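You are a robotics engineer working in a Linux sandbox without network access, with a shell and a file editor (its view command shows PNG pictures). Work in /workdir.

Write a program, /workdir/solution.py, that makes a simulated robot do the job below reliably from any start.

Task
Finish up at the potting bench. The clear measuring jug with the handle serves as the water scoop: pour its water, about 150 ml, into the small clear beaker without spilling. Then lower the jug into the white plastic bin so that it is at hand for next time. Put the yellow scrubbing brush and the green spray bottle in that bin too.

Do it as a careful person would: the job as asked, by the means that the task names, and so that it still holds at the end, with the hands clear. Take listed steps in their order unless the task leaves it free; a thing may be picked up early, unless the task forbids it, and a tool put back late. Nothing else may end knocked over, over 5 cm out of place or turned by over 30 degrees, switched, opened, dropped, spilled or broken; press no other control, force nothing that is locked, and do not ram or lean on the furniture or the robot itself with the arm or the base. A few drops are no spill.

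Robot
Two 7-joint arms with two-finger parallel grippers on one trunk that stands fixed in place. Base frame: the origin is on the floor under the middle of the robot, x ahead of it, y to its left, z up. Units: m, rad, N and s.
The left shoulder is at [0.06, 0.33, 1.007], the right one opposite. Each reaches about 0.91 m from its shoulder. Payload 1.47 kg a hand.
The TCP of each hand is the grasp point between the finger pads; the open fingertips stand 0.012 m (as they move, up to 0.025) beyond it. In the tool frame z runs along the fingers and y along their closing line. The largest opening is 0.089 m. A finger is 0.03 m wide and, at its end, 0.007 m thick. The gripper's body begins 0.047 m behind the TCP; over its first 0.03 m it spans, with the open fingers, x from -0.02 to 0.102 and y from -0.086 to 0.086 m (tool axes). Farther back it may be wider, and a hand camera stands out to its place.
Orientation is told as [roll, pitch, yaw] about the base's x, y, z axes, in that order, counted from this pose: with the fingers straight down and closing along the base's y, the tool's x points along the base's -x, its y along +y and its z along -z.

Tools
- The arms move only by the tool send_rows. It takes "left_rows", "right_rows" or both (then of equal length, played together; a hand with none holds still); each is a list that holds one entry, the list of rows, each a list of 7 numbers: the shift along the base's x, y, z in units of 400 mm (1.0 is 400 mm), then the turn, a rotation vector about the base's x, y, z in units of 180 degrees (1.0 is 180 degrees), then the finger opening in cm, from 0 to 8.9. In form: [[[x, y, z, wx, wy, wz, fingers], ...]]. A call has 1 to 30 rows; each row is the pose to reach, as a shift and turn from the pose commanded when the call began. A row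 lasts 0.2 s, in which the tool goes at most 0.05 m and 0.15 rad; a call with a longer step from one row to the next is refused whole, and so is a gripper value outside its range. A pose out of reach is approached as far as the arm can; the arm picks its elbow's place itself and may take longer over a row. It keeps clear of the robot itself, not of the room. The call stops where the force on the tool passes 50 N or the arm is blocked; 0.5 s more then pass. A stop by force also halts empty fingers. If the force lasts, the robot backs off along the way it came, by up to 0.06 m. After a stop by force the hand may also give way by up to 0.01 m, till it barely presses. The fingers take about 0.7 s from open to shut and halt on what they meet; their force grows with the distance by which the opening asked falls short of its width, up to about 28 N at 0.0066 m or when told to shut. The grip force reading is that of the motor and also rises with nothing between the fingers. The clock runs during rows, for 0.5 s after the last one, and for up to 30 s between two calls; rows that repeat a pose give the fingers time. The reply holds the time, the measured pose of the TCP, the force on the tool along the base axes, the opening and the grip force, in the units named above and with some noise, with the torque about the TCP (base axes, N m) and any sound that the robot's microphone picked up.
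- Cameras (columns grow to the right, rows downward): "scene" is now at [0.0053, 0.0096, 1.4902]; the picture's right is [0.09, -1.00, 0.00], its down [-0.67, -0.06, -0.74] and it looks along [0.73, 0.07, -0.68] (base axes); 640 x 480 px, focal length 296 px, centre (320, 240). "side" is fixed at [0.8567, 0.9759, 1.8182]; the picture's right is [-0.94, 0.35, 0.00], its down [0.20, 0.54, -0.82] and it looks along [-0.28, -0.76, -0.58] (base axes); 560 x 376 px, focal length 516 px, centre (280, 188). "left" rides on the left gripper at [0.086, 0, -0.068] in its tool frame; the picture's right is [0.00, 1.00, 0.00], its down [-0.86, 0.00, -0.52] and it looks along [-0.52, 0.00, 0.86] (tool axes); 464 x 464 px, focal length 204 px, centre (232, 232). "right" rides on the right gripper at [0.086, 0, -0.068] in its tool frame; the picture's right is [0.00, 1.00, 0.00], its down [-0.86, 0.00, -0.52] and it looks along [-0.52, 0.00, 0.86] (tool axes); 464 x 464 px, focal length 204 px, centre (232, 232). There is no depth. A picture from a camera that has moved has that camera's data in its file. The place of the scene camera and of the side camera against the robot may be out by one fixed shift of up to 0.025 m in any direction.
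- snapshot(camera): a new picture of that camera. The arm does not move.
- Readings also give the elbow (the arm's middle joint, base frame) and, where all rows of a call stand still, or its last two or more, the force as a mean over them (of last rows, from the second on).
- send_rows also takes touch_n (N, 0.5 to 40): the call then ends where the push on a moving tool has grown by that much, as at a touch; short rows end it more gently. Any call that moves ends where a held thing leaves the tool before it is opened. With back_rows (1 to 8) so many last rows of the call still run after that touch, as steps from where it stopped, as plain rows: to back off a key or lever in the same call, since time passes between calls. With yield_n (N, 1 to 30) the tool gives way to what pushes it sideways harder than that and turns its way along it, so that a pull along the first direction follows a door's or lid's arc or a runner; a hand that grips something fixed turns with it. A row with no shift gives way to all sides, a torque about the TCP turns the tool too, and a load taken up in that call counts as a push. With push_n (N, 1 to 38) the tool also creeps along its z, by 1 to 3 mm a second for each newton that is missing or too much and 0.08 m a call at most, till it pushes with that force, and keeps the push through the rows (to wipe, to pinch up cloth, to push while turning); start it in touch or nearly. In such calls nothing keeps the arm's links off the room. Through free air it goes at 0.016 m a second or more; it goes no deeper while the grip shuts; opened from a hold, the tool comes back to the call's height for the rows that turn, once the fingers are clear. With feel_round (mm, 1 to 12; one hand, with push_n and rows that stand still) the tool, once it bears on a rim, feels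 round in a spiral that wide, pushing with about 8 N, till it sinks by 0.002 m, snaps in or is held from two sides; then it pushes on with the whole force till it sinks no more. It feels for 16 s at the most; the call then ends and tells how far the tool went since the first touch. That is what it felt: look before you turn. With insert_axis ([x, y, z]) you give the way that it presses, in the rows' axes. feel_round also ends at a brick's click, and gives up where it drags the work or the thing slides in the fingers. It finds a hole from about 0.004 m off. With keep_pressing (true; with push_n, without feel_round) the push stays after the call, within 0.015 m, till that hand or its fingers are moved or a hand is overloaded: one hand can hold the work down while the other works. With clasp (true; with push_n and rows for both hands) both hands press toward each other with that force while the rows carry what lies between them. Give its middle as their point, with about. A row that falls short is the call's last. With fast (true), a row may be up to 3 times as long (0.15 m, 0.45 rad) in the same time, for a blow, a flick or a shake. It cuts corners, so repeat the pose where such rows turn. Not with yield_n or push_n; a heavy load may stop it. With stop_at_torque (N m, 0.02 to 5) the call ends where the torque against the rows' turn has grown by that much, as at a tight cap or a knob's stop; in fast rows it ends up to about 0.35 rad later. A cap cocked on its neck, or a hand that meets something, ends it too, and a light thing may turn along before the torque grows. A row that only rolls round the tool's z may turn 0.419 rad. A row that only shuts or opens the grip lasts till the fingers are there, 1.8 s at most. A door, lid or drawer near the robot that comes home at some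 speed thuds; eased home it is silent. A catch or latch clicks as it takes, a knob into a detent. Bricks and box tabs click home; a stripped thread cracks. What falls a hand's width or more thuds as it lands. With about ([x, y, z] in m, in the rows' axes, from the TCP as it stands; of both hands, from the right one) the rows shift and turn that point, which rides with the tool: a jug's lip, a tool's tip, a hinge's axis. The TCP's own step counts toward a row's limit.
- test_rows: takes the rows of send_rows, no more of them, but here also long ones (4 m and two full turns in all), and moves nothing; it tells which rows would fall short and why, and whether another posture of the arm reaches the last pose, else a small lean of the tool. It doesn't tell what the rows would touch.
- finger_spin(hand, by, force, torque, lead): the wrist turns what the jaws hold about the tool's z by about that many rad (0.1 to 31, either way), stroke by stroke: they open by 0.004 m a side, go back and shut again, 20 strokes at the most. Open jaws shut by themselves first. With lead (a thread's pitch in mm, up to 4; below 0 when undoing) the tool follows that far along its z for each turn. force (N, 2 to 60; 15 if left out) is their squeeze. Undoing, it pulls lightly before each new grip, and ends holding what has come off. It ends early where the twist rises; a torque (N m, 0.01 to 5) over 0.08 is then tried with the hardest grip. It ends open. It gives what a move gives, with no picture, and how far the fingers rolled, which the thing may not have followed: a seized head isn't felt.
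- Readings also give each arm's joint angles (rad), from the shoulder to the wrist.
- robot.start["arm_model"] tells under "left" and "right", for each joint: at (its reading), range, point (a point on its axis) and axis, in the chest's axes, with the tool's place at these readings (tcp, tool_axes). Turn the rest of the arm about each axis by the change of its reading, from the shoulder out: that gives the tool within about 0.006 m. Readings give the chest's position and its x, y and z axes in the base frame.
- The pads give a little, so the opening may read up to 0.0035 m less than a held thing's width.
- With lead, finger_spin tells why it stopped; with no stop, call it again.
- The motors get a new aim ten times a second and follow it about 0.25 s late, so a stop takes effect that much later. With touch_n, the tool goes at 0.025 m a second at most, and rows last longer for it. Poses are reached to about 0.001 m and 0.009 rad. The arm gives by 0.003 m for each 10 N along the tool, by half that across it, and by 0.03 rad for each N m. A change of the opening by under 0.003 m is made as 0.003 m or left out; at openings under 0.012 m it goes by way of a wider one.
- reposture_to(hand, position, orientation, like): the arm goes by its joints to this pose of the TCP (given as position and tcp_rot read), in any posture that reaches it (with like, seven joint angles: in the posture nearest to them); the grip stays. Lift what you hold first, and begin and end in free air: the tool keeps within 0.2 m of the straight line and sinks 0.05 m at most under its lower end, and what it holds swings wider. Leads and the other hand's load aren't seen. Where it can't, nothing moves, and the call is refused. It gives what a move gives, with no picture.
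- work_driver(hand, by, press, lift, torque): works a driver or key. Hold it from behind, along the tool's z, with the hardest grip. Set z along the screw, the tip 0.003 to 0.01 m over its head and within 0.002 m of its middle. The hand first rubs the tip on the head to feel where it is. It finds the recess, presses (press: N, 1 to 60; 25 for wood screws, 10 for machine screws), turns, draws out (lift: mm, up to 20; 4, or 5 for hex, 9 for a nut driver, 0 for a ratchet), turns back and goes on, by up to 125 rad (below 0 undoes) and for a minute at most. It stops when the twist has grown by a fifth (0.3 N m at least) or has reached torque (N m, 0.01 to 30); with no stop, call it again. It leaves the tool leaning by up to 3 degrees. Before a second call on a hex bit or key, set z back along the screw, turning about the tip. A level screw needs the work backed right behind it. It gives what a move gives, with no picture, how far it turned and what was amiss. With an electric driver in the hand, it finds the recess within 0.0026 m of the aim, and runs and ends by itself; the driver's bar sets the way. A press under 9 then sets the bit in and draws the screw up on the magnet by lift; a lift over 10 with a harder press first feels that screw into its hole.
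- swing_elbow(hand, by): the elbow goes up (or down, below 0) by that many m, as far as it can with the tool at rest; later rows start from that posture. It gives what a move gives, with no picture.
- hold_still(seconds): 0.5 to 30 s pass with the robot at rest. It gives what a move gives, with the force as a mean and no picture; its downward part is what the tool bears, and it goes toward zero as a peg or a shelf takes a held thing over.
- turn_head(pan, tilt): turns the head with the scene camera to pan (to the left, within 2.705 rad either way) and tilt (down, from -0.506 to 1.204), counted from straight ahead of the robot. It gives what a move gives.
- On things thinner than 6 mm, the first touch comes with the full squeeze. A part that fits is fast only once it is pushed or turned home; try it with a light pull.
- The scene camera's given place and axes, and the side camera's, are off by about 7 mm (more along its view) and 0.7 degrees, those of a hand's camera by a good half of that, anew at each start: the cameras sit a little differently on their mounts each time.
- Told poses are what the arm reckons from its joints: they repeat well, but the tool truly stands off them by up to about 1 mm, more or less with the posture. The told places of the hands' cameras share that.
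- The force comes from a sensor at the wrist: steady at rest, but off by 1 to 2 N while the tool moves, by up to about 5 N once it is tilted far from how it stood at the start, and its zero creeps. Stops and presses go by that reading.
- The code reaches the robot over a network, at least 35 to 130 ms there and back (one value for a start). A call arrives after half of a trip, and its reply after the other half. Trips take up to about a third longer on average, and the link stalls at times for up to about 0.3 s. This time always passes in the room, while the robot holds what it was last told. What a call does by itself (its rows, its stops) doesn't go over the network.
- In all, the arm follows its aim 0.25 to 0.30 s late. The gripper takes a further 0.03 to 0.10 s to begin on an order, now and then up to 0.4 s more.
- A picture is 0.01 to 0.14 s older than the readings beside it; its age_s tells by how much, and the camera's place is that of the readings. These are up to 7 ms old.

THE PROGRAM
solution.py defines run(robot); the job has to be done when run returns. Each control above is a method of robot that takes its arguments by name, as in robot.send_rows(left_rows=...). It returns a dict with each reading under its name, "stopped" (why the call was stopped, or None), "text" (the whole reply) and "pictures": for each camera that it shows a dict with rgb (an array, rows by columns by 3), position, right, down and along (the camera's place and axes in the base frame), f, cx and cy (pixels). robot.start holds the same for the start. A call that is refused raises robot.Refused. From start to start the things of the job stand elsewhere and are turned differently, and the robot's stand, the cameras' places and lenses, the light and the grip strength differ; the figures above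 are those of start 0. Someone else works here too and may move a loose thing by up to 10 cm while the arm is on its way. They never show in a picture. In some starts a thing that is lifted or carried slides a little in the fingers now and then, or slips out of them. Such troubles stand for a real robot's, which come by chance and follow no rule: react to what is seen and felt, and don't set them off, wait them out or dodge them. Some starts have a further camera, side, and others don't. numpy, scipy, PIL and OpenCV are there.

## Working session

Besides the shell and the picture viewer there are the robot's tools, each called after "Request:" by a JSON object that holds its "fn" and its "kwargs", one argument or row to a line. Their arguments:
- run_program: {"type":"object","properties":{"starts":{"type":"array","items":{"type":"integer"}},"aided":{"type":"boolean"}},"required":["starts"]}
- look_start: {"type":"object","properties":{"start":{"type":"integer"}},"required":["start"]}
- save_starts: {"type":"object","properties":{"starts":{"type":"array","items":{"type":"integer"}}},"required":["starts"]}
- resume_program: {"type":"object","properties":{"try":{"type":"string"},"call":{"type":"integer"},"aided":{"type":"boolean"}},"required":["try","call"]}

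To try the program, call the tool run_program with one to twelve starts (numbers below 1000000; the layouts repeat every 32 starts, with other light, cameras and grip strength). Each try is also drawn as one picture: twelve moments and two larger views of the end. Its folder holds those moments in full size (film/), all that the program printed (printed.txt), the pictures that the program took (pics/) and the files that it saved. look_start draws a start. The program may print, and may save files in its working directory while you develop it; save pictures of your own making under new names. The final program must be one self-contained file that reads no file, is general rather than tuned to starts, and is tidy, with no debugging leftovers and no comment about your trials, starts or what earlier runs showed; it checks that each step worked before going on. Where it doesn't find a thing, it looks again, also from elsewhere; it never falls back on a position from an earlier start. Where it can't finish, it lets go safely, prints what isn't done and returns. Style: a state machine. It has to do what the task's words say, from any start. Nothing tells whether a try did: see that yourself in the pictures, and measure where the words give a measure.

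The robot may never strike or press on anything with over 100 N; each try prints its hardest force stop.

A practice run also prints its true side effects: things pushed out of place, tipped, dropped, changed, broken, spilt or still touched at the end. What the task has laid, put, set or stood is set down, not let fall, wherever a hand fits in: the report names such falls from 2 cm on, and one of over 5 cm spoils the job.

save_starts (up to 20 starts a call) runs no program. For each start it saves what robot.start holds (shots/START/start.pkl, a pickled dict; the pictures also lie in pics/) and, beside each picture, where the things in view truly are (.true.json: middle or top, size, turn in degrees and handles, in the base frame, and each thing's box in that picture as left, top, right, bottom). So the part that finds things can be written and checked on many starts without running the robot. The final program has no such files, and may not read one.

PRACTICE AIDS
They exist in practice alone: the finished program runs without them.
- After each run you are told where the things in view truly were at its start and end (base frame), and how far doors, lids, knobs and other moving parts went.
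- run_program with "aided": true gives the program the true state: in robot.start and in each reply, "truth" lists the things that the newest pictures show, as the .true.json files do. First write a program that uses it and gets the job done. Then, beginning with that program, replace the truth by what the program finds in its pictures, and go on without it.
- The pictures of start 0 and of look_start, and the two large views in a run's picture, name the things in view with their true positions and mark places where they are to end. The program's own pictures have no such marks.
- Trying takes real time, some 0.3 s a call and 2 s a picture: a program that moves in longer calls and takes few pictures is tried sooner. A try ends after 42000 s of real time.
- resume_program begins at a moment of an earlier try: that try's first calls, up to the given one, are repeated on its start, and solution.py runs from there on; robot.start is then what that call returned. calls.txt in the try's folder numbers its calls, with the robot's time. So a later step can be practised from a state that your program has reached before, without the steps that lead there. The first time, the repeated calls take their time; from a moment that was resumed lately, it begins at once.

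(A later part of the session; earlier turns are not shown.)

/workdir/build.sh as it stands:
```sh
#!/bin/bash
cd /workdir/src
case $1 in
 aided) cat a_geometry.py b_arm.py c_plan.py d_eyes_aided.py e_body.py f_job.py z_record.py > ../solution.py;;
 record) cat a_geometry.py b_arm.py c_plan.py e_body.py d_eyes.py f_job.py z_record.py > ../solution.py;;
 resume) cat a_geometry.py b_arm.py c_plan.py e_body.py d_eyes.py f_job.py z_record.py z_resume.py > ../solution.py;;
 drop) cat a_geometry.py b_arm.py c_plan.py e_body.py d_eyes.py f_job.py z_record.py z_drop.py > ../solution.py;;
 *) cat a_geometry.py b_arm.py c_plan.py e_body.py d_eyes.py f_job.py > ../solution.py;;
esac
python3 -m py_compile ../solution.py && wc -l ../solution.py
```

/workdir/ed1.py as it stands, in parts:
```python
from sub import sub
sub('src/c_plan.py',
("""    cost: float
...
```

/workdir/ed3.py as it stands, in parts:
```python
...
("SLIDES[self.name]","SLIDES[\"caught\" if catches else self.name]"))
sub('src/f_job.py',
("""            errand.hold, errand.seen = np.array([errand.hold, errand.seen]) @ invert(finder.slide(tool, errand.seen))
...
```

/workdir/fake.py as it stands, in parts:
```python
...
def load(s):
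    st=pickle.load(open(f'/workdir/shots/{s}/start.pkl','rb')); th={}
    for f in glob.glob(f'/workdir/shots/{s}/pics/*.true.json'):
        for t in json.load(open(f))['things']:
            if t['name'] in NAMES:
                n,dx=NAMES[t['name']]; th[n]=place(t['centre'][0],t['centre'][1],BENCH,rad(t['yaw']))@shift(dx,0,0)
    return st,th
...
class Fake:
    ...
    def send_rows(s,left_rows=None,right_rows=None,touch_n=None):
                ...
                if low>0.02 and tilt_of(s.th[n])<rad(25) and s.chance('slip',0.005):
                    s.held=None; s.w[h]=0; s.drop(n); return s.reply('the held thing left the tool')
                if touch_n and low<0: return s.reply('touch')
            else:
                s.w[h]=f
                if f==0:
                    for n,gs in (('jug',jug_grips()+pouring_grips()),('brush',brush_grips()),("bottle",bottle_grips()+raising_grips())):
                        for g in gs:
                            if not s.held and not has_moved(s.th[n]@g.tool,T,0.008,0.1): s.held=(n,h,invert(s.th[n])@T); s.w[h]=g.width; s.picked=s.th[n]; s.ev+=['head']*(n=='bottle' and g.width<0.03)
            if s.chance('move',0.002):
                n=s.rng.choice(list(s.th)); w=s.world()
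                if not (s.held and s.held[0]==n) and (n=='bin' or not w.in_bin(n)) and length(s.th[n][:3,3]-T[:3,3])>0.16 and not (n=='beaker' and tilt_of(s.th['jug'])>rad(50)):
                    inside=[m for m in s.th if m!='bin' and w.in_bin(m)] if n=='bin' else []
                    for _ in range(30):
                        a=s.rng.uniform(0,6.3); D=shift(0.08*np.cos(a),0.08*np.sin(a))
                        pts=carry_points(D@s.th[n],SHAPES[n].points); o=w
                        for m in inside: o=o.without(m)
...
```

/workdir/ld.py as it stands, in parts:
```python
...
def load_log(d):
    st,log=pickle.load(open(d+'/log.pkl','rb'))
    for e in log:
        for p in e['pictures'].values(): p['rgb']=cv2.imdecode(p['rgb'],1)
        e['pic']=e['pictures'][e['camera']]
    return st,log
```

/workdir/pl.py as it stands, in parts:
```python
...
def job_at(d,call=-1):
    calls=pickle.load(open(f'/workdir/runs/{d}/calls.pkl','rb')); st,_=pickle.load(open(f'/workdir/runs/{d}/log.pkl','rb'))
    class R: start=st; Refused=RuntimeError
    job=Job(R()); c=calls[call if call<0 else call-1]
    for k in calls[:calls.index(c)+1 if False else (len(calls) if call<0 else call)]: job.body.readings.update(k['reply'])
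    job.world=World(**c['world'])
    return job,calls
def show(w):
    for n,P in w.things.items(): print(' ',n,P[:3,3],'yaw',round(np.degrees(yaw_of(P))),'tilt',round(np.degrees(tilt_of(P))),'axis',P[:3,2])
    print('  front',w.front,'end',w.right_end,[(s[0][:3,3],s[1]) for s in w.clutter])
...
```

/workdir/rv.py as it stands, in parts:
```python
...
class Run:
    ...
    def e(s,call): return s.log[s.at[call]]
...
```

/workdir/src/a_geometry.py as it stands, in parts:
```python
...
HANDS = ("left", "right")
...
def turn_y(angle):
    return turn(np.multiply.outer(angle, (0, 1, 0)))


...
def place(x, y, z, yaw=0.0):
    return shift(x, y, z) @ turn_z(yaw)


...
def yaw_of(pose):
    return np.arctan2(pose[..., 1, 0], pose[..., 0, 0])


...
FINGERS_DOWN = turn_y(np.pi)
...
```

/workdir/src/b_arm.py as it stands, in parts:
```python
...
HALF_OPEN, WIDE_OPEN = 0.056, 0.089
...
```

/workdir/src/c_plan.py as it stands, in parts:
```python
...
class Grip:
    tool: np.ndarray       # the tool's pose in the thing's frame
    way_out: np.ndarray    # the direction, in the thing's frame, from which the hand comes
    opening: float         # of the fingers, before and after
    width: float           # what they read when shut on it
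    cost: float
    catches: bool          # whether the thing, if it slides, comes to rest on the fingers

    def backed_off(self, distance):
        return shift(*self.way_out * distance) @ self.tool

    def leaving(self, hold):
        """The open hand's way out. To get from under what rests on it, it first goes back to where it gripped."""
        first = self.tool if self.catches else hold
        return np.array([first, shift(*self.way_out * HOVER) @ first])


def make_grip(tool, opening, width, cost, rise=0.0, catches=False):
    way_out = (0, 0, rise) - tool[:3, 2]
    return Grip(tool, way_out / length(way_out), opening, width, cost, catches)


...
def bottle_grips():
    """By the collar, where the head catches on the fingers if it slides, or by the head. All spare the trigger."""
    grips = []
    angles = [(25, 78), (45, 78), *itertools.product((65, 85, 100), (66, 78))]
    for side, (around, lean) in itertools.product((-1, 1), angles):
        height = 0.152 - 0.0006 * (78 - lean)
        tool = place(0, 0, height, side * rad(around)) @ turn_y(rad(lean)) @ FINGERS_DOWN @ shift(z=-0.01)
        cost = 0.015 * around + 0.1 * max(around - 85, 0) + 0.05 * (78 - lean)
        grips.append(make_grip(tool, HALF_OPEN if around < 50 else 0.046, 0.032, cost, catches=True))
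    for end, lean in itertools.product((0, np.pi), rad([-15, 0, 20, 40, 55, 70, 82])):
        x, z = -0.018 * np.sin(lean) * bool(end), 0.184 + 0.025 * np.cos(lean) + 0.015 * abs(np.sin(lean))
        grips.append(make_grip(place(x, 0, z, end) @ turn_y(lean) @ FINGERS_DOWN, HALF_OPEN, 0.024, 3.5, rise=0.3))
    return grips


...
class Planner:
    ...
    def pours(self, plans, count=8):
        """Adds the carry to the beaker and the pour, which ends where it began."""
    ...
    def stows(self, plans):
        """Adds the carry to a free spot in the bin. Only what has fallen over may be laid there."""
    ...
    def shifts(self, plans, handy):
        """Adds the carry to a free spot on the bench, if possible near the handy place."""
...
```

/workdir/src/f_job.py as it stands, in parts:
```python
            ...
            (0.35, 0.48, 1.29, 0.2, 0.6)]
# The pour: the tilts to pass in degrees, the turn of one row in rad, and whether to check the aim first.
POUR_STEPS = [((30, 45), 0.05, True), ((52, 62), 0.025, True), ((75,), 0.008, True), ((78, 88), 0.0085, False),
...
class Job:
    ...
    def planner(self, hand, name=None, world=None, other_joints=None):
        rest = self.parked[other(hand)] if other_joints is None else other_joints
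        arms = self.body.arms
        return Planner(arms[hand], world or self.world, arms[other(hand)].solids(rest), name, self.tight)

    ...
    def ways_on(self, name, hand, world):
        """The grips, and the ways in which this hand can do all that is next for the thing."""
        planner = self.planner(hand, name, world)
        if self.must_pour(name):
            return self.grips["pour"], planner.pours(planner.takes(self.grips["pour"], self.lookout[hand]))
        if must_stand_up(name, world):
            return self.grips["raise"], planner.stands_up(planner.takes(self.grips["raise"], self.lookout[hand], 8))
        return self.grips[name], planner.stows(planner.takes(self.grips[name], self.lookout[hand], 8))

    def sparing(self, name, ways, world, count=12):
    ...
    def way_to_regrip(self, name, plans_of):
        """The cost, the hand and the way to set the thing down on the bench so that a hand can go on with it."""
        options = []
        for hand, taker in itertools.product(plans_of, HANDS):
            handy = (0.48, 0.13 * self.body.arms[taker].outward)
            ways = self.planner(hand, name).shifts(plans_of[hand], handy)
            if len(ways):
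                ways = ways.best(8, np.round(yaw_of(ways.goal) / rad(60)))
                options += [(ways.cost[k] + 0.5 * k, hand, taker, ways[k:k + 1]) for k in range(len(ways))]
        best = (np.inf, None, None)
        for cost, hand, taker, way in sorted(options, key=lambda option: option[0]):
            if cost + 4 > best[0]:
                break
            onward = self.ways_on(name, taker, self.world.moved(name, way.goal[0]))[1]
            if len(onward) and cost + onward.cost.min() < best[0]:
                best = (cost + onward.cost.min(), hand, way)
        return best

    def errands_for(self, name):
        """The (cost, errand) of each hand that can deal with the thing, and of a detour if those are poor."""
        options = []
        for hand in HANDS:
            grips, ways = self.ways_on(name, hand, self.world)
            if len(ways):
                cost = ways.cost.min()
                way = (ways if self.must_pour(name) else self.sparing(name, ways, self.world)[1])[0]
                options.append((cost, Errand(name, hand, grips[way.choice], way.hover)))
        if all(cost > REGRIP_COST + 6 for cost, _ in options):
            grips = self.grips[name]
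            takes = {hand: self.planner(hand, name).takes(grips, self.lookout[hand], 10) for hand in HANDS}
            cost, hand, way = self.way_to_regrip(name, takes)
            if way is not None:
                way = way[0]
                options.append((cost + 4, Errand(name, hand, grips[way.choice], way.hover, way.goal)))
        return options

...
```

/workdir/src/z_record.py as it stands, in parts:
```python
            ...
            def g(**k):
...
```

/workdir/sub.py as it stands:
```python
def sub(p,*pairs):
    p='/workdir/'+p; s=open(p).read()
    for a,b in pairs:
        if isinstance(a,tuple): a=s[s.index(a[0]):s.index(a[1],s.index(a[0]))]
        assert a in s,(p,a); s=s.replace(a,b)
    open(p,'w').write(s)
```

View /workdir/runs/022_start16/film.png

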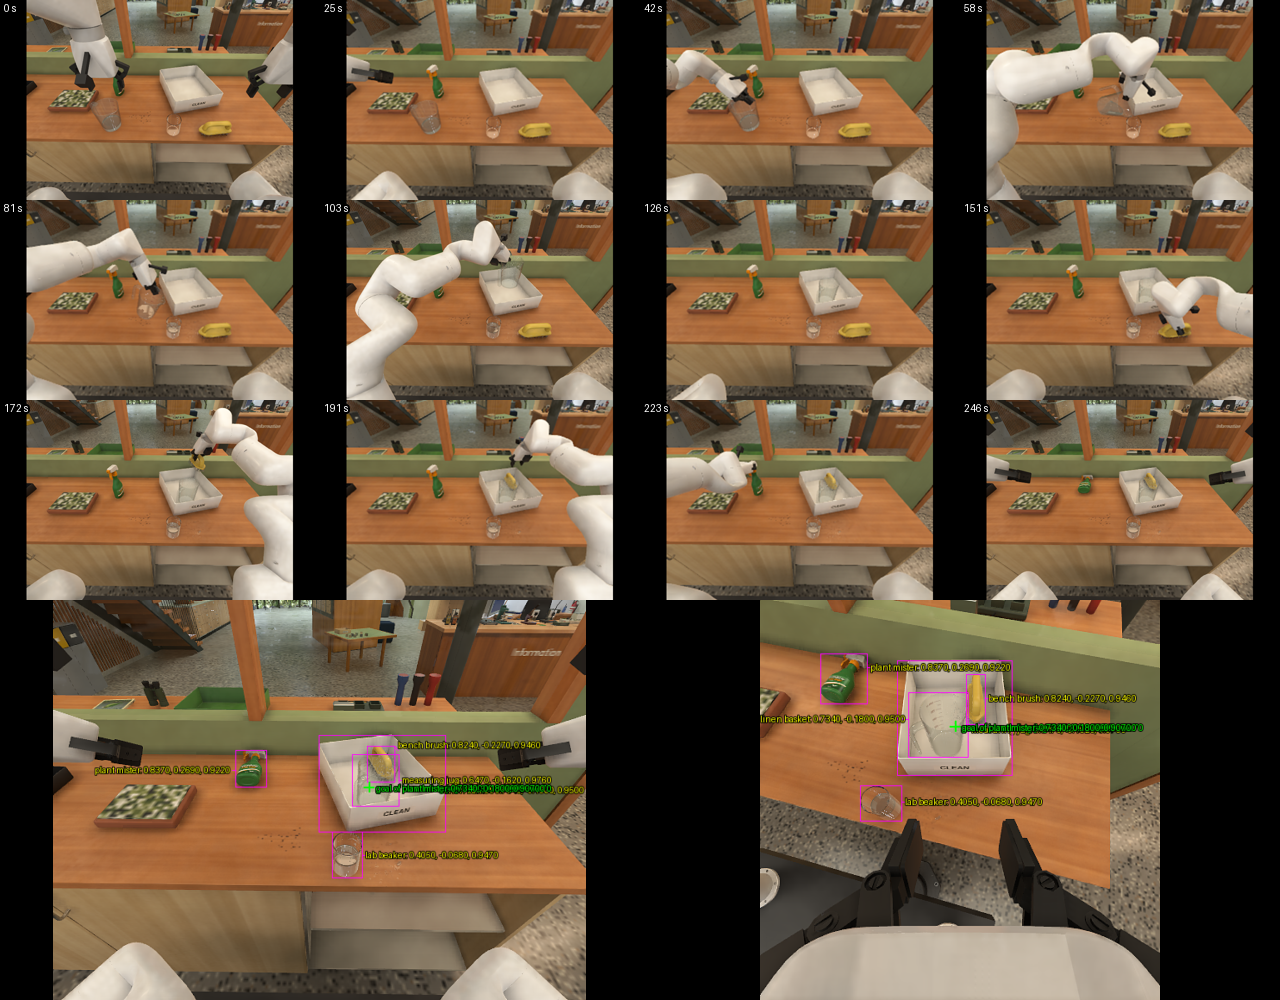

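```bash
cd /workdir && export OMP_NUM_THREADS=1 && python3 - <<'E'
from sub import sub
sub('src/f_job.py',("""        return self.grips[name], planner.stows(planner.takes(self.grips[name], self.lookout[hand], 8))
""","""        grips = self.grips[name]
        takes = planner.takes(grips, self.lookout[hand], 8)
        takes.cost = takes.cost + np.array([grip.high_cost for grip in grips])[takes.choice]
        return grips, planner.stows(takes)
"""),
("            handy = (0.48, 0.13 * self.body.arms[taker].outward)\n","            handy = np.multiply(HANDY[name], (1, self.body.arms[taker].outward))\n"),
("# The pour: the tilts","HANDY = {\"jug\": (0.48, 0.13), \"brush\": (0.48, 0.13), \"bottle\": (0.62, 0.2)}      # where to set down for a new grip\n# The pour: the tilts"))
sub('src/c_plan.py',
("""    catches: bool          # whether the thing, if it slides, comes to rest on the fingers
""","""    catches: bool          # whether the thing, if it slides, comes to rest on the fingers
    high_cost: float       # what comes on top if the thing is to be lifted over the bin's rim with it
"""),
("def make_grip(tool, opening, width, cost, rise=0.0, catches=False):","def make_grip(tool, opening, width, cost, rise=0.0, catches=False, high_cost=0.0):"),
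("opening, width, cost, catches)","opening, width, cost, catches, high_cost)"),
("""        grips.append(make_grip(place(x, 0, z, end) @ turn_y(lean) @ FINGERS_DOWN, HALF_OPEN, 0.024, 3.5, rise=0.3))
""","""        tool = place(x, 0, z, end) @ turn_y(lean) @ FINGERS_DOWN
        grips.append(make_grip(tool, HALF_OPEN, 0.024, 3.5, rise=0.3, high_cost=16.0))
"""))
s=open('fake.py').read()
s=s.replace("s.ev+=['head']*(n=='bottle' and g.width<0.03)","s.ev+=[('head' if g.width<0.03 else 'collar')+h[0]+str(np.round(s.th[n][:2,3],2))]*(n=='bottle')")
open('fake.py','w').write(s)
E
./build.sh && (timeout 560 python3 fake.py 0 6 13 15 16 30 0 1 2 3 4 5 7 8 9 10 11 > /tmp/f1.txt 2>&1 & timeout 560 python3 fake.py 0 12 14 17 18 19 20 21 22 23 24 25 26 27 28 29 31 > /tmp/f2.txt 2>&1; wait); cut -c1-230 /tmp/f1.txt /tmp/f2.txt
```

```text
2028 ../solution.py
6 OK [1, 1, 1] [] ['collarl[0.71 0.15]'] 1.9/11(3s) 2.6/9(2s) 3.0/3(0s) calls 91 rows 501 pics 43 26s
13 OK [1, 1, 1] [] ['collarl[0.61 0.17]'] 1.3/11(2s) 4.4/9(1s) 1.6/2(0s) calls 92 rows 513 pics 42 23s
15 OK [1, 1, 2] [] ['headl[0.86 0.36]', 'collarl[0.55 0.28]'] 1.5/9(3s) 1.8/7(1s) 1.9/2(0s) calls 113 rows 599 pics 54 24s
16 OK [1, 1, 1] [] ['collarl[0.71 0.29]'] 1.4/11(8s) 3.4/8(1s) 1.4/1(0s) calls 88 rows 499 pics 43 23s
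30 OK [1, 1, 2] [] ['headl[0.9  0.31]', 'collarl[0.63 0.2 ]'] 1.7/12(30s) 2.5/10(7s) 1.1/1(0s) calls 111 rows 555 pics 54 72s
0 OK [1, 1, 1] [] ['collarl[0.66 0.32]'] 1.3/7(1s) 2.3/5(1s) 1.9/2(0s) calls 90 rows 497 pics 42 15s
1 OK [1, 1, 1] [] ['collarl[0.77 0.19]'] 1.1/8(2s) 3.6/6(1s) 1.8/2(0s) calls 89 rows 505 pics 43 16s
2 OK [1, 1, 1] [] ['collarl[0.73 0.17]'] 2.5/8(2s) 1.1/5(0s) 3.5/4(0s) calls 89 rows 486 pics 43 13s
3 OK [1, 1, 1] [] ['collarl[0.7  0.17]'] 1.1/6(2s) 1.8/4(1s) 1.7/2(0s) calls 90 rows 504 pics 43 20s
4 OK [1, 1, 1] [] ['collarl[0.8  0.37]'] 2.3/12(1s) 3.8/7(1s) 2.2/2(0s) calls 87 rows 502 pics 43 8s
5 OK [1, 1, 1] [] ['collarl[ 0.84 -0.03]'] 1.2/10(7s) 2.9/9(2s) 1.2/1(0s) calls 87 rows 503 pics 42 28s
7 OK [1, 1, 1] [] ['collarl[0.91 0.28]'] 1.4/10(10s) 3.0/9(1s) 3.0/3(0s) calls 87 rows 489 pics 43 24s
8 OK [1, 1, 1] [] ['collarl[0.83 0.25]'] 4.6/12(2s) 2.6/7(1s) 3.0/3(0s) calls 89 rows 524 pics 43 12s
9 OK [1, 1, 1] [] ['collarl[0.63 0.22]'] 1.2/5(2s) 1.2/3(1s) 1.4/1(0s) calls 88 rows 468 pics 43 19s
10 OK [2, 1, 1] [] ['collarl[0.76 0.19]'] 1.3/5(3s) 1.8/4(1s) 1.1/1(0s) calls 111 rows 549 pics 54 29s
11 OK [1, 1, 1] [] ['collarl[0.79 0.16]'] 1.9/11(1s) 2.5/7(1s) 2.3/2(0s) calls 88 rows 481 pics 43 10s
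12 OK [1, 1, 1] [] ['collarr[0.66 0.23]'] 1.8/7(3s) 2.1/5(2s) 1.6/2(0s) calls 90 rows 528 pics 42 26s
14 OK [1, 1, 1] [] ['collarl[0.68 0.39]'] 2.1/8(2s) 1.2/5(0s) 2.9/3(0s) calls 89 rows 509 pics 43 18s
17 OK [1, 1, 1] [] ['collarl[0.6  0.26]'] 1.2/10(2s) 1.8/4(1s) 1.3/1(0s) calls 88 rows 488 pics 43 22s
18 OK [1, 1, 1] [] ['collarl[0.88 0.3 ]'] 1.2/11(2s) 5.4/9(1s) 2.8/3(0s) calls 87 rows 491 pics 43 16s
19 OK [1, 1, 1] [] ['collarl[0.7  0.38]'] 1.1/7(3s) 1.6/5(1s) 1.8/2(0s) calls 90 rows 523 pics 43 25s
20 OK [1, 1, 1] [] ['collarl[0.81 0.33]'] 1.1/5(3s) 1.1/4(1s) 1.0/1(0s) calls 87 rows 474 pics 43 23s
21 OK [1, 1, 1] [] ['collarl[0.85 0.34]'] 1.6/11(2s) 6.9/9(2s) 2.0/2(0s) calls 88 rows 520 pics 43 17s
22 OK [1, 1, 1] [] ['collarr[0.67 0.14]'] 1.6/7(2s) 1.1/5(1s) 1.8/2(0s) calls 89 rows 500 pics 43 17s
23 OK [1, 1, 1] [] ['collarl[0.76 0.24]'] 3.5/10(2s) 2.8/6(1s) 2.5/3(0s) calls 88 rows 489 pics 43 16s
24 OK [1, 1, 1] [] ['collarl[0.69 0.22]'] 1.5/8(2s) 4.3/7(1s) 1.2/1(0s) calls 87 rows 502 pics 42 21s
25 OK [1, 1, 1] [] ['collarl[0.8  0.35]'] 1.1/8(2s) 1.9/6(2s) 1.7/2(0s) calls 89 rows 512 pics 43 19s
26 OK [1, 1, 1] [] ['collarr[0.66 0.1 ]'] 3.1/10(3s) 1.5/6(0s) 1.8/2(0s) calls 90 rows 522 pics 43 15s
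27 OK [1, 1, 1] [] ['collarr[0.58 0.26]'] 1.7/9(2s) 1.1/5(1s) 1.7/2(0s) calls 89 rows 491 pics 43 16s
28 OK [1, 1, 1] [] ['collarl[0.72 0.29]'] 1.7/8(2s) 1.1/6(0s) 3.7/4(0s) calls 90 rows 509 pics 43 16s
29 OK [1, 1, 1] [] ['collarl[0.75 0.36]'] 1.1/9(2s) 5.5/7(1s) 1.2/1(0s) calls 87 rows 487 pics 43 17s
31 OK [1, 1, 1] [] ['collarl[0.86 0.15]'] 1.2/10(2s) 2.7/7(1s) 1.6/2(0s) calls 91 rows 544 pics 43 18s
```

```bash
cd /workdir && mkdir -p old/v8 && cp src/*.py old/v8/ && ./build.sh record
```

```text
2065 ../solution.py
```

Request:
{"fn": "run_program", "kwargs": {
  "starts": [16,6,13,15,30,48,70,77,79,62,74,68],
  "aided": true
}}

```text
start 16: the program ran to its end; ended at 265 s after 136 calls; force stops 0; side effects: none; picture: runs/023_start16/film.png
truly, at the start (base frame, m): measuring jug middle [0.445, 0.275, 0.972], turned 68.0 degrees; lab beaker middle [0.405, -0.068, 0.947], turned 40.0 degrees; linen basket middle [0.734, -0.18, 0.95], turned -75.0 degrees; bench brush middle [0.398, -0.276, 0.942], turned 94.0 degrees; plant mister middle [0.705, 0.287, 1.012], turned -12.0 degrees; plant mister trigger middle [0.675, 0.293, 1.08], turned to -0.0 degrees (shut 0.0, open 20.0)
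truly, at the end (base frame, m): measuring jug middle [0.656, -0.166, 0.976], turned 150.0 degrees; lab beaker middle [0.405, -0.068, 0.947], turned 40.0 degrees; linen basket middle [0.734, -0.18, 0.95], turned -75.0 degrees; bench brush middle [0.824, -0.226, 0.946], turned -166.0 degrees; plant mister middle [0.804, -0.088, 1.016], turned -129.0 degrees
truly, parts that move: plant mister trigger turns from 0 (shut) to 20 (open) degrees: -0 at the start, -0 to -0 on the way, -0 at the end
Done: the water is in the beaker; the jug, the brush and the spray bottle are in the bin.

start 6: the program ran to its end; ended at 272 s after 136 calls; force stops 0; side effects: none; picture: runs/023_start6/film.png
truly, at the start (base frame, m): measuring jug middle [0.513, 0.162, 0.972], turned -42.0 degrees; lab beaker middle [0.45, -0.046, 0.947], turned 56.0 degrees; linen basket middle [0.717, -0.155, 0.95], turned -8.0 degrees; bench brush middle [0.425, -0.252, 0.942], turned 118.0 degrees; plant mister middle [0.701, 0.148, 1.012], turned 0.0 degrees; plant mister trigger middle [0.67, 0.148, 1.08], turned to -0.0 degrees (shut 0.0, open 20.0)
truly, at the end (base frame, m): measuring jug middle [0.696, -0.213, 0.976], turned -97.0 degrees; lab beaker middle [0.45, -0.046, 0.947], turned 56.0 degrees; linen basket middle [0.717, -0.155, 0.95], turned -8.0 degrees; bench brush middle [0.702, -0.058, 0.946], turned -8.0 degrees; plant mister middle [0.62, -0.128, 1.016], turned 30.0 degrees; plant mister trigger middle [0.594, -0.143, 1.084], turned to -0.0 degrees (shut 0.0, open 20.0)
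truly, parts that move: plant mister trigger turns from 0 (shut) to 20 (open) degrees: -0 at the start, -0 to -0 on the way, -0 at the end
Done: the water is in the beaker; the jug, the brush and the spray bottle are in the bin.

start 13: the program ran to its end; ended at 268 s after 134 calls; force stops 0; side effects: none; picture: runs/023_start13/film.png
truly, at the start (base frame, m): measuring jug middle [0.429, 0.185, 0.972], turned -171.0 degrees; lab beaker middle [0.382, 0.053, 0.947], turned 80.0 degrees; linen basket middle [0.698, -0.072, 0.95], turned 92.0 degrees; bench brush middle [0.408, -0.329, 0.942], turned -175.0 degrees; plant mister middle [0.599, 0.173, 1.012], turned -33.0 degrees; plant mister trigger middle [0.573, 0.189, 1.08], turned to -0.0 degrees (shut 0.0, open 20.0)
truly, at the end (base frame, m): measuring jug middle [0.639, -0.02, 0.976], turned 149.0 degrees; lab beaker middle [0.382, 0.053, 0.947], turned 80.0 degrees; linen basket middle [0.698, -0.072, 0.95], turned 92.0 degrees; bench brush middle [0.767, -0.132, 0.946], turned 31.0 degrees; plant mister middle [0.591, -0.145, 1.016], turned -95.0 degrees; plant mister trigger middle [0.593, -0.115, 1.084], turned to -0.0 degrees (shut 0.0, open 20.0)
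truly, parts that move: plant mister trigger turns from 0 (shut) to 20 (open) degrees: -0 at the start, -0 to -0 on the way, -0 at the end
Done: the water is in the beaker; the jug, the brush and the spray bottle are in the bin.

start 15: the program ran to its end; ended at 316 s after 167 calls; force stops 0; side effects: none; picture: runs/023_start15/film.png
truly, at the start (base frame, m): measuring jug middle [0.414, 0.153, 0.972], turned -106.0 degrees; lab beaker middle [0.62, 0.176, 0.947], turned 156.0 degrees; linen basket middle [0.739, -0.063, 0.95], turned 92.0 degrees; bench brush middle [0.478, -0.437, 0.942], turned 33.0 degrees; plant mister middle [0.856, 0.36, 1.012], turned 7.0 degrees
truly, at the end (base frame, m): measuring jug middle [0.662, 0.003, 0.976], turned 152.0 degrees; lab beaker middle [0.62, 0.176, 0.947], turned 156.0 degrees; linen basket middle [0.739, -0.063, 0.95], turned 92.0 degrees; bench brush middle [0.68, -0.129, 0.946], turned 32.0 degrees; plant mister middle [0.839, 0.015, 1.016], turned 63.0 degrees
truly, parts that move: plant mister trigger turns from 0 (shut) to 20 (open) degrees: -0 at the start, -0 to -0 on the way, -0 at the end
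Done: the water is in the beaker; the jug, the brush and the spray bottle are in the bin.

start 30: the program ran to its end; ended at 358 s after 165 calls; force stops 0; side effects: none; picture: runs/023_start30/film.png
truly, at the start (base frame, m): measuring jug middle [0.558, 0.236, 0.972], turned 40.0 degrees; lab beaker middle [0.386, 0.025, 0.947], turned 124.0 degrees; linen basket middle [0.729, -0.104, 0.95], turned -76.0 degrees; bench brush middle [0.551, -0.407, 0.942], turned -108.0 degrees; plant mister middle [0.891, 0.312, 1.012], turned 20.0 degrees
truly, at the end (base frame, m): measuring jug middle [0.734, -0.076, 0.976], turned 132.0 degrees; lab beaker middle [0.386, 0.025, 0.947], turned 124.0 degrees; linen basket middle [0.729, -0.104, 0.95], turned -76.0 degrees; bench brush middle [0.672, -0.185, 0.946], turned -16.0 degrees; plant mister middle [0.599, -0.057, 1.016], turned 45.0 degrees; plant mister trigger middle [0.577, -0.079, 1.084], turned to -0.0 degrees (shut 0.0, open 20.0)
truly, parts that move: plant mister trigger turns from 0 (shut) to 20 (open) degrees: -0 at the start, -0 to -0 on the way, -0 at the end
Done: the water is in the beaker; the jug, the brush and the spray bottle are in the bin.

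start 48: the program ran to its end; ended at 250 s after 133 calls; force stops 0; side effects: none; picture: runs/023_start48/film.png
truly, at the start (base frame, m): measuring jug middle [0.445, 0.277, 0.972], turned 67.0 degrees; lab beaker middle [0.405, -0.068, 0.947], turned 40.0 degrees; linen basket middle [0.734, -0.18, 0.95], turned -75.0 degrees; bench brush middle [0.398, -0.276, 0.942], turned 94.0 degrees; plant mister middle [0.705, 0.287, 1.012], turned -12.0 degrees; plant mister trigger middle [0.675, 0.293, 1.08], turned to -0.0 degrees (shut 0.0, open 20.0)
truly, at the end (base frame, m): measuring jug middle [0.704, -0.143, 0.976], turned 149.0 degrees; lab beaker middle [0.405, -0.068, 0.947], turned 40.0 degrees; linen basket middle [0.734, -0.18, 0.95], turned -75.0 degrees; bench brush middle [0.678, -0.262, 0.946], turned 15.0 degrees; plant mister middle [0.604, -0.173, 1.016], turned -78.0 degrees; plant mister trigger middle [0.598, -0.143, 1.084], turned to -0.0 degrees (shut 0.0, open 20.0)
truly, parts that move: plant mister trigger turns from 0 (shut) to 20 (open) degrees: -0 at the start, -0 to -0 on the way, -0 at the end
Done: the water is in the beaker; the jug, the brush and the spray bottle are in the bin.

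start 70: the program ran to its end; ended at 267 s after 140 calls; force stops 0; side effects: none; picture: runs/023_start70/film.png
truly, at the start (base frame, m): measuring jug middle [0.513, 0.162, 0.972], turned -42.0 degrees; lab beaker middle [0.45, -0.045, 0.947], turned 56.0 degrees; linen basket middle [0.717, -0.155, 0.95], turned -8.0 degrees; bench brush middle [0.425, -0.252, 0.942], turned 118.0 degrees; plant mister middle [0.701, 0.148, 1.012], turned 1.0 degrees; plant mister trigger middle [0.67, 0.148, 1.08], turned to -0.0 degrees (shut 0.0, open 20.0)
truly, at the end (base frame, m): measuring jug middle [0.712, -0.2, 0.976], turned -94.0 degrees; lab beaker middle [0.45, -0.045, 0.947], turned 56.0 degrees; linen basket middle [0.717, -0.155, 0.95], turned -8.0 degrees; bench brush middle [0.687, -0.06, 0.946], turned -8.0 degrees; plant mister middle [0.822, -0.05, 1.016], turned 28.0 degrees
truly, parts that move: plant mister trigger turns from 0 (shut) to 20 (open) degrees: -0 at the start, -0 to -0 on the way, -0 at the end
Done: the water is in the beaker; the jug, the brush and the spray bottle are in the bin.

start 77: the program ran to its end; ended at 258 s after 135 calls; force stops 0; side effects: none; picture: runs/023_start77/film.png
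truly, at the start (base frame, m): measuring jug middle [0.429, 0.185, 0.972], turned -171.0 degrees; lab beaker middle [0.382, 0.053, 0.947], turned 80.0 degrees; linen basket middle [0.698, -0.072, 0.95], turned 92.0 degrees; bench brush middle [0.408, -0.329, 0.942], turned -175.0 degrees; plant mister middle [0.599, 0.173, 1.012], turned -33.0 degrees; plant mister trigger middle [0.573, 0.189, 1.08], turned to -0.0 degrees (shut 0.0, open 20.0)
truly, at the end (base frame, m): measuring jug middle [0.641, -0.022, 0.976], turned 150.0 degrees; lab beaker middle [0.382, 0.053, 0.947], turned 80.0 degrees; linen basket middle [0.698, -0.072, 0.95], turned 92.0 degrees; bench brush middle [0.64, -0.15, 0.946], turned -149.0 degrees; plant mister middle [0.79, -0.101, 1.016], turned -31.0 degrees
truly, parts that move: plant mister trigger turns from 0 (shut) to 20 (open) degrees: -0 at the start, -0 to -0 on the way, -0 at the end
Done: the water is in the beaker; the jug, the brush and the spray bottle are in the bin.

start 79: the program ran to its end; ended at 319 s after 168 calls; force stops 0; side effects: none; picture: runs/023_start79/film.png
truly, at the start (base frame, m): measuring jug middle [0.414, 0.153, 0.972], turned -106.0 degrees; lab beaker middle [0.62, 0.176, 0.947], turned 156.0 degrees; linen basket middle [0.739, -0.063, 0.95], turned 92.0 degrees; bench brush middle [0.478, -0.437, 0.942], turned 33.0 degrees; plant mister middle [0.856, 0.36, 1.012], turned 7.0 degrees
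truly, at the end (base frame, m): measuring jug middle [0.677, -0.037, 0.976], turned 87.0 degrees; lab beaker middle [0.62, 0.176, 0.947], turned 156.0 degrees; linen basket middle [0.739, -0.063, 0.95], turned 92.0 degrees; bench brush middle [0.819, -0.123, 0.946], turned -147.0 degrees; plant mister middle [0.833, 0.021, 1.016], turned 35.0 degrees
truly, parts that move: plant mister trigger turns from 0 (shut) to 20 (open) degrees: -0 at the start, -0 to -0 on the way, -0 at the end
Done: the water is in the beaker; the jug, the brush and the spray bottle are in the bin.

start 62: the program ran to its end; ended at 362 s after 165 calls; force stops 0; side effects: none; picture: runs/023_start62/film.png
truly, at the start (base frame, m): measuring jug middle [0.558, 0.236, 0.972], turned 40.0 degrees; lab beaker middle [0.386, 0.025, 0.947], turned 124.0 degrees; linen basket middle [0.729, -0.104, 0.95], turned -76.0 degrees; bench brush middle [0.551, -0.407, 0.942], turned -108.0 degrees; plant mister middle [0.891, 0.312, 1.012], turned 20.0 degrees
truly, at the end (base frame, m): measuring jug middle [0.732, -0.077, 0.976], turned 132.0 degrees; lab beaker middle [0.386, 0.025, 0.947], turned 124.0 degrees; linen basket middle [0.729, -0.104, 0.95], turned -76.0 degrees; bench brush middle [0.668, -0.187, 0.946], turned -16.0 degrees; plant mister middle [0.596, -0.057, 1.016], turned 45.0 degrees; plant mister trigger middle [0.574, -0.079, 1.084], turned to -0.0 degrees (shut 0.0, open 20.0)
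truly, parts that move: plant mister trigger turns from 0 (shut) to 20 (open) degrees: -0 at the start, -0 to -0 on the way, -0 at the end
Done: the water is in the beaker; the jug, the brush and the spray bottle are in the bin.

start 74: the program ran to its end; ended at 250 s after 136 calls; force stops 0; side effects: none; picture: runs/023_start74/film.png
truly, at the start (base frame, m): measuring jug middle [0.577, 0.065, 0.972], turned 12.0 degrees; lab beaker middle [0.446, -0.092, 0.947], turned -57.0 degrees; linen basket middle [0.709, -0.237, 0.95], turned -169.0 degrees; bench brush middle [0.434, -0.398, 0.942], turned 127.0 degrees; plant mister middle [0.763, 0.19, 1.012], turned 139.0 degrees; plant mister trigger middle [0.787, 0.17, 1.08], turned to -0.0 degrees (shut 0.0, open 20.0)
truly, at the end (base frame, m): measuring jug middle [0.577, 0.065, 0.972], turned 12.0 degrees; lab beaker middle [0.446, -0.092, 0.947], turned -57.0 degrees; linen basket middle [0.709, -0.237, 0.95], turned -169.0 degrees; bench brush middle [0.672, -0.215, 0.946], turned 162.0 degrees; plant mister middle [0.718, -0.13, 1.016], turned 132.0 degrees
truly, parts that move: plant mister trigger turns from 0 (shut) to 20 (open) degrees: -0 at the start, -0 to -0 on the way, -0 at the end
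Trouble in draw_in: the right hand was stopped: stopped in row 6 (right hand): the held thing left the tool; the commanded pose is now the measured one.
Trouble in approach: the brush has been moved.
Not done: the water is not poured into the beaker (the job was broken off).
Not done: the jug is not in the bin (no hand could take it there).

start 68: the program ran to its end; ended at 281 s after 166 calls; force stops 0; side effects: none; picture: runs/023_start68/film.png
truly, at the start (base frame, m): measuring jug middle [0.639, 0.121, 0.972], turned 47.0 degrees; lab beaker middle [0.444, -0.063, 0.947], turned 108.0 degrees; linen basket middle [0.76, -0.194, 0.95], turned -89.0 degrees; bench brush middle [0.474, -0.213, 0.942], turned -80.0 degrees; plant mister middle [0.793, 0.37, 1.012], turned 50.0 degrees
truly, at the end (base frame, m): measuring jug middle [0.676, -0.169, 0.976], turned 120.0 degrees; lab beaker middle [0.444, -0.063, 0.947], turned 108.0 degrees; linen basket middle [0.76, -0.194, 0.95], turned -89.0 degrees; bench brush middle [0.826, -0.259, 0.946], turned -149.0 degrees; plant mister middle [0.781, -0.091, 1.016], turned 20.0 degrees
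truly, parts that move: plant mister trigger turns from 0 (shut) to 20 (open) degrees: -0 at the start, -0 to -0 on the way, -0 at the end
Done: the water is in the beaker; the jug, the brush and the spray bottle are in the bin.
```

```bash
cd /workdir && export OMP_NUM_THREADS=1 && cat > p74.py <<'E'
from pl import *
job,calls=job_at(sys.argv[1],int(sys.argv[2])); show(job.world)
job.world=job.world
for tight in (False,True):
    job.tight=tight
    for h in HANDS:
        p=job.planner(h,'jug'); t=time.time()
        tk=p.takes(job.grips['pour'],job.lookout[h]); po=p.pours(tk)
        t2=p.takes(job.grips['jug'],job.lookout[h],10)
        sh=[len(p.shifts(t2,(0.48,0.13*s))) for s in (1,-1)]
        print(tight,h,'pour takes',len(tk),'pours',len(po),'jug takes',len(t2),'shifts',sh,f'{time.time()-t:.1f}')
    t=time.time(); o=job.errands_for('jug'); print([(round(c,1),e.hand,e.spot is not None) for c,e in o],f'{time.time()-t:.1f}')
E
timeout 500 python3 p74.py 023_start74 9; timeout 100 python3 story.py 023_start74 014_start10 | cut -c1-200
```

```text
  bin [ 0.708 -0.238  0.9  ] yaw -168 tilt 0 axis [0. 0. 1.]
  brush [ 0.43  -0.399  0.9  ] yaw 127 tilt 0 axis [0. 0. 1.]
  bottle [0.756 0.197 0.9  ] yaw 141 tilt 0 axis [0. 0. 1.]
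  beaker [ 0.445 -0.093  0.9  ] yaw -78 tilt 0 axis [0. 0. 1.]
  front 0.3380000000000002 end -0.6499999999999997 [(array([0.558, 0.065, 0.92 ]), array([0.055, 0.06 , 0.02 ])), (array([0.628, 0.62 , 0.92 ]), array([0.105, 0.135, 0.02 ]))]
== 023_start74
 sv
 17 brush r true [0.43, -0.4, 0.94] tilt 0 err 4/0: ap tk di RE33 sv
 43 brush r true [0.5, -0.46, 0.94] tilt 0 err 3/0: ap RE51 sv
 61 brush r true [0.5, -0.38, 0.94] tilt 0 err 1/0: ap tk di br sd cp sv
 97 bottle l true [0.76, 0.19, 1.01] tilt 0 err 2/0: ap tk di br sd cp sv
  END jug [0.58, 0.06, 0.97] tilt 0; brush [0.67, -0.22, 0.95] tilt 0; bottle [0.72, -0.13, 1.02] tilt 0;
== 014_start10Traceback (most recent call last):
  File "/workdir/p74.py", line 8, in <module>
    tk=p.takes(job.grips['pour'],job.lookout[h]); po=p.pours(tk)
  File "<string>", line 679, in takes
KeyError: 'jug'
Traceback (most recent call last):
  File "/workdir/story.py", line 12, in <module>
    e=c['errand']; name=e['name']; P=c['world']['things'][name]; t=truth.get(TN[name])
      ~^^^^^^^^^^
KeyError: 'errand'
```

View /workdir/runs/023_start74/film.png

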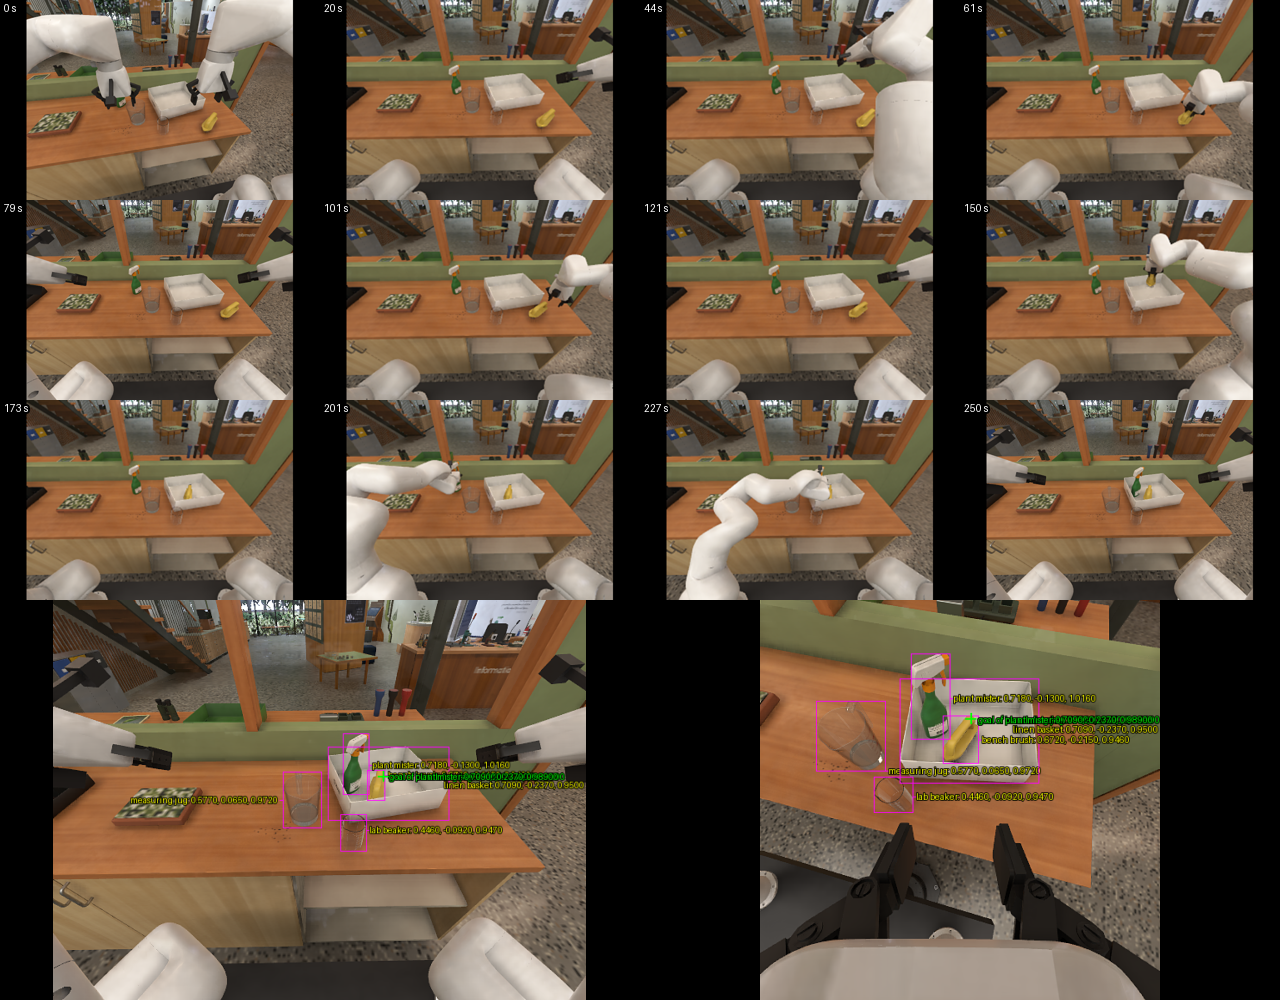

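```bash
cd /workdir && export OMP_NUM_THREADS=1 && cat > p74b.py <<'E'
from pl import *
d=sys.argv[1]
fits=pickle.load(open(f'runs/{d}/fits.pkl','rb'))
for f in fits[:18]: print(f['call'],f['kind'],f['name'],f['pose'][:2,3],round(np.degrees(yaw_of(f['pose']))),round(f['q'],2),f['views'])
st,log=load_log(f'runs/{d}') if False else pickle.load(open(f'runs/{d}/log.pkl','rb'))
ims=[]
for e in log[:6]:
    p=e['pictures'][e['camera']]; im=cv2.imdecode(p['rgb'],1); print(e['call'],e['camera'],im.shape,e['cams'] and e['cams'][e['camera']])
    ims.append(cv2.resize(im,(int(im.shape[1]*480/im.shape[0]),480)))
Image.fromarray(np.vstack([np.hstack(ims[:3]),np.hstack(ims[3:])])).save('v/p74.png')
E
timeout 200 python3 p74b.py 023_start74; cat ld.py; cat > qj.py <<'E'
from pl import *
import os
for d in sorted(glob.glob('runs/01[5-7]_*')+glob.glob('runs/02[23]_*')):
    fits=pickle.load(open(f'{d}/fits.pkl','rb'))
    print(d[5:],*[f"{f['name']} {f['q']:.2f}" for f in fits[:10] if f['name'] in('jug','beaker')])
E
timeout 200 python3 qj.py
```

```text
8 anywhere bin [ 0.706 -0.238] -168 0.97 2
8 anywhere brush [ 0.428 -0.398] 126 1.0 2
8 anywhere bottle [0.757 0.195] 143 0.79 2
8 anywhere jug [0.564 0.081] -3 0.25 2
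8 anywhere beaker [ 0.445 -0.092] -80 0.59 2
8 around bin [ 0.708 -0.238] -168 0.96 3
8 anywhere jug [0.568 0.073] 6 0.25 3
8 around brush [ 0.43  -0.399] 127 0.92 3
8 around bottle [0.756 0.197] 141 0.77 3
8 around beaker [ 0.445 -0.093] -78 0.58 3
16 anywhere jug [0.561 0.062] 12 0.55 3
21 around brush [ 0.432 -0.397] 126 1.0 1
23 around brush [ 0.432 -0.397] 127 1.0 1
31 hold brush [ 0.432 -0.397] 126 1.0 1
42 around bin [ 0.708 -0.238] -168 0.97 3
42 anywhere brush [ 0.497 -0.456] 122 0.89 3
42 around bottle [0.757 0.197] 143 0.78 3
42 around beaker [ 0.445 -0.093] -80 0.58 3
6 left (464, 464, 3) None
7 right (464, 464, 3) None
8 scene (480, 640, 3) None
14 left (464, 464, 3) {'offset': array([-0.002,  0.003,  0.005]), 'wood': array([ 0.477, -0.517,  4.693], dtype=float32)}
15 right (464, 464, 3) {'offset': array([ 0.005,  0.001, -0.002]), 'wood': array([ 0.409, -0.456,  4.628], dtype=float32)}
16 scene (480, 640, 3) {'offset': array([-0.005,  0.02 ,  0.009]), 'wood': array([ 0.456, -0.52 ,  4.782], dtype=float32)}
import pickle, cv2, numpy as np, glob
def load_log(d):
    st,log=pickle.load(open(d+'/log.pkl','rb'))
    for e in log:
        for p in e['pictures'].values(): p['rgb']=cv2.imdecode(p['rgb'],1)
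        e['pic']=e['pictures'][e['camera']]
    return st,log
015_start1 jug 0.56 beaker 0.55 jug 0.58 beaker 0.55
015_start11 jug 0.48 beaker 0.59 jug 0.47 beaker 0.60
015_start17 jug 0.65 beaker 0.53 jug 0.65 beaker 0.58
015_start2 jug 0.72 beaker 0.43 jug 0.64 beaker 0.59
015_start3 jug 0.52 beaker 0.52 jug 0.51 beaker 0.52
015_start31 jug 0.54 beaker 0.48 jug 0.55 beaker 0.47
015_start4 jug 0.44 beaker 0.55 jug 0.45 beaker 0.55
015_start5 jug 0.46 beaker 0.58 jug 0.50 beaker 0.64
015_start6 jug 0.47 beaker 0.58 jug 0.53 beaker 0.58
015_start7 jug 0.47 beaker 0.58 jug 0.54 beaker 0.58
015_start8 jug 0.41 beaker 0.58 jug 0.49 beaker 0.58
015_start9 jug 0.60 beaker 0.58 jug 0.61 beaker 0.58
016_start12 jug 0.64 beaker 0.54 jug 0.58 beaker 0.62
016_start13 jug 0.39 beaker 0.32 jug 0.50 beaker 0.39
016_start14 jug 0.53 beaker 0.60 jug 0.56 beaker 0.66
016_start15 jug 0.55 beaker 0.45 jug 0.59 beaker 0.57
016_start16 jug 0.63 beaker 0.48 jug 0.58 beaker 0.53
016_start18 jug 0.46 beaker 0.56 jug 0.48 beaker 0.65
016_start19 jug 0.62 beaker 0.52 jug 0.61 beaker 0.35
016_start20 jug 0.51 beaker 0.53 jug 0.56 beaker 0.53
016_start21 jug 0.63 beaker 0.53 jug 0.59 beaker 0.53
016_start30 jug 0.45 beaker 0.42 jug 0.51 beaker 0.46
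016_start31 jug 0.52 beaker 0.47 jug 0.54 beaker 0.45
016_start4 jug 0.45 beaker 0.56 jug 0.46 beaker 0.54
017_start0 jug 0.62 beaker 0.58 jug 0.59 beaker 0.59
017_start16 jug 0.62 beaker 0.47 jug 0.59 beaker 0.52
017_start22 jug 0.56 beaker 0.67 jug 0.57 beaker 0.66
017_start23 jug 0.45 beaker 0.57 jug 0.49 beaker 0.50
017_start24 jug 0.56 beaker 0.49 jug 0.56 beaker 0.55
017_start25 jug 0.60 beaker 0.52 jug 0.54 beaker 0.62
017_start26 jug 0.58 beaker 0.53 jug 0.50 beaker 0.62
017_start27 jug 0.56 beaker 0.61 jug 0.56 beaker 0.61
017_start28 jug 0.45 beaker 0.55 jug 0.46 beaker 0.56
017_start29 jug 0.63 beaker 0.61 jug 0.63 beaker 0.61
017_start31 jug 0.53 beaker 0.46 jug 0.54 beaker 0.45
017_start7 jug 0.45 beaker 0.59 jug 0.53 beaker 0.59
022_start1 jug 0.57 beaker 0.52 jug 0.58 beaker 0.52
022_start13 jug 0.40 beaker 0.30 jug 0.52 beaker 0.40
022_start16 jug 0.62 beaker 0.45 jug 0.59 beaker 0.52
022_start21 jug 0.63 beaker 0.54 jug 0.58 beaker 0.54
022_start26 jug 0.60 beaker 0.48 jug 0.52 beaker 0.59
022_start27 jug 0.55 beaker 0.53 jug 0.55 beaker 0.63
022_start29 jug 0.64 beaker 0.60 jug 0.63 beaker 0.60
022_start31 jug 0.55 beaker 0.47 jug 0.55 beaker 0.46
022_start35 jug 0.52 beaker 0.52 jug 0.54 beaker 0.52
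022_start38 jug 0.47 beaker 0.58 jug 0.47 beaker 0.59
022_start40 jug 0.42 beaker 0.55 jug 0.47 beaker 0.59
022_start5 jug 0.50 beaker 0.61 jug 0.50 beaker 0.63
023_start13 jug 0.40 beaker 0.32 jug 0.50 beaker 0.40
023_start15 jug 0.54 beaker 0.44 jug 0.58 beaker 0.55
023_start16 jug 0.62 beaker 0.47 jug 0.58 beaker 0.52
023_start30 jug 0.45 beaker 0.41 jug 0.51 beaker 0.47
023_start48 jug 0.65 beaker 0.57 jug 0.59 beaker 0.57
023_start6 jug 0.48 beaker 0.59 jug 0.52 beaker 0.59
023_start62 jug 0.46 beaker 0.51 jug 0.48 beaker 0.53
023_start68 jug 0.44 beaker 0.55 jug 0.43 beaker 0.54
023_start70 jug 0.55 beaker 0.60 jug 0.55 beaker 0.60
023_start74 jug 0.25 beaker 0.59 jug 0.25 beaker 0.58
023_start77 jug 0.42 beaker 0.38 jug 0.52 beaker 0.47
023_start79 jug 0.51 beaker 0.60 jug 0.51 beaker 0.62
```

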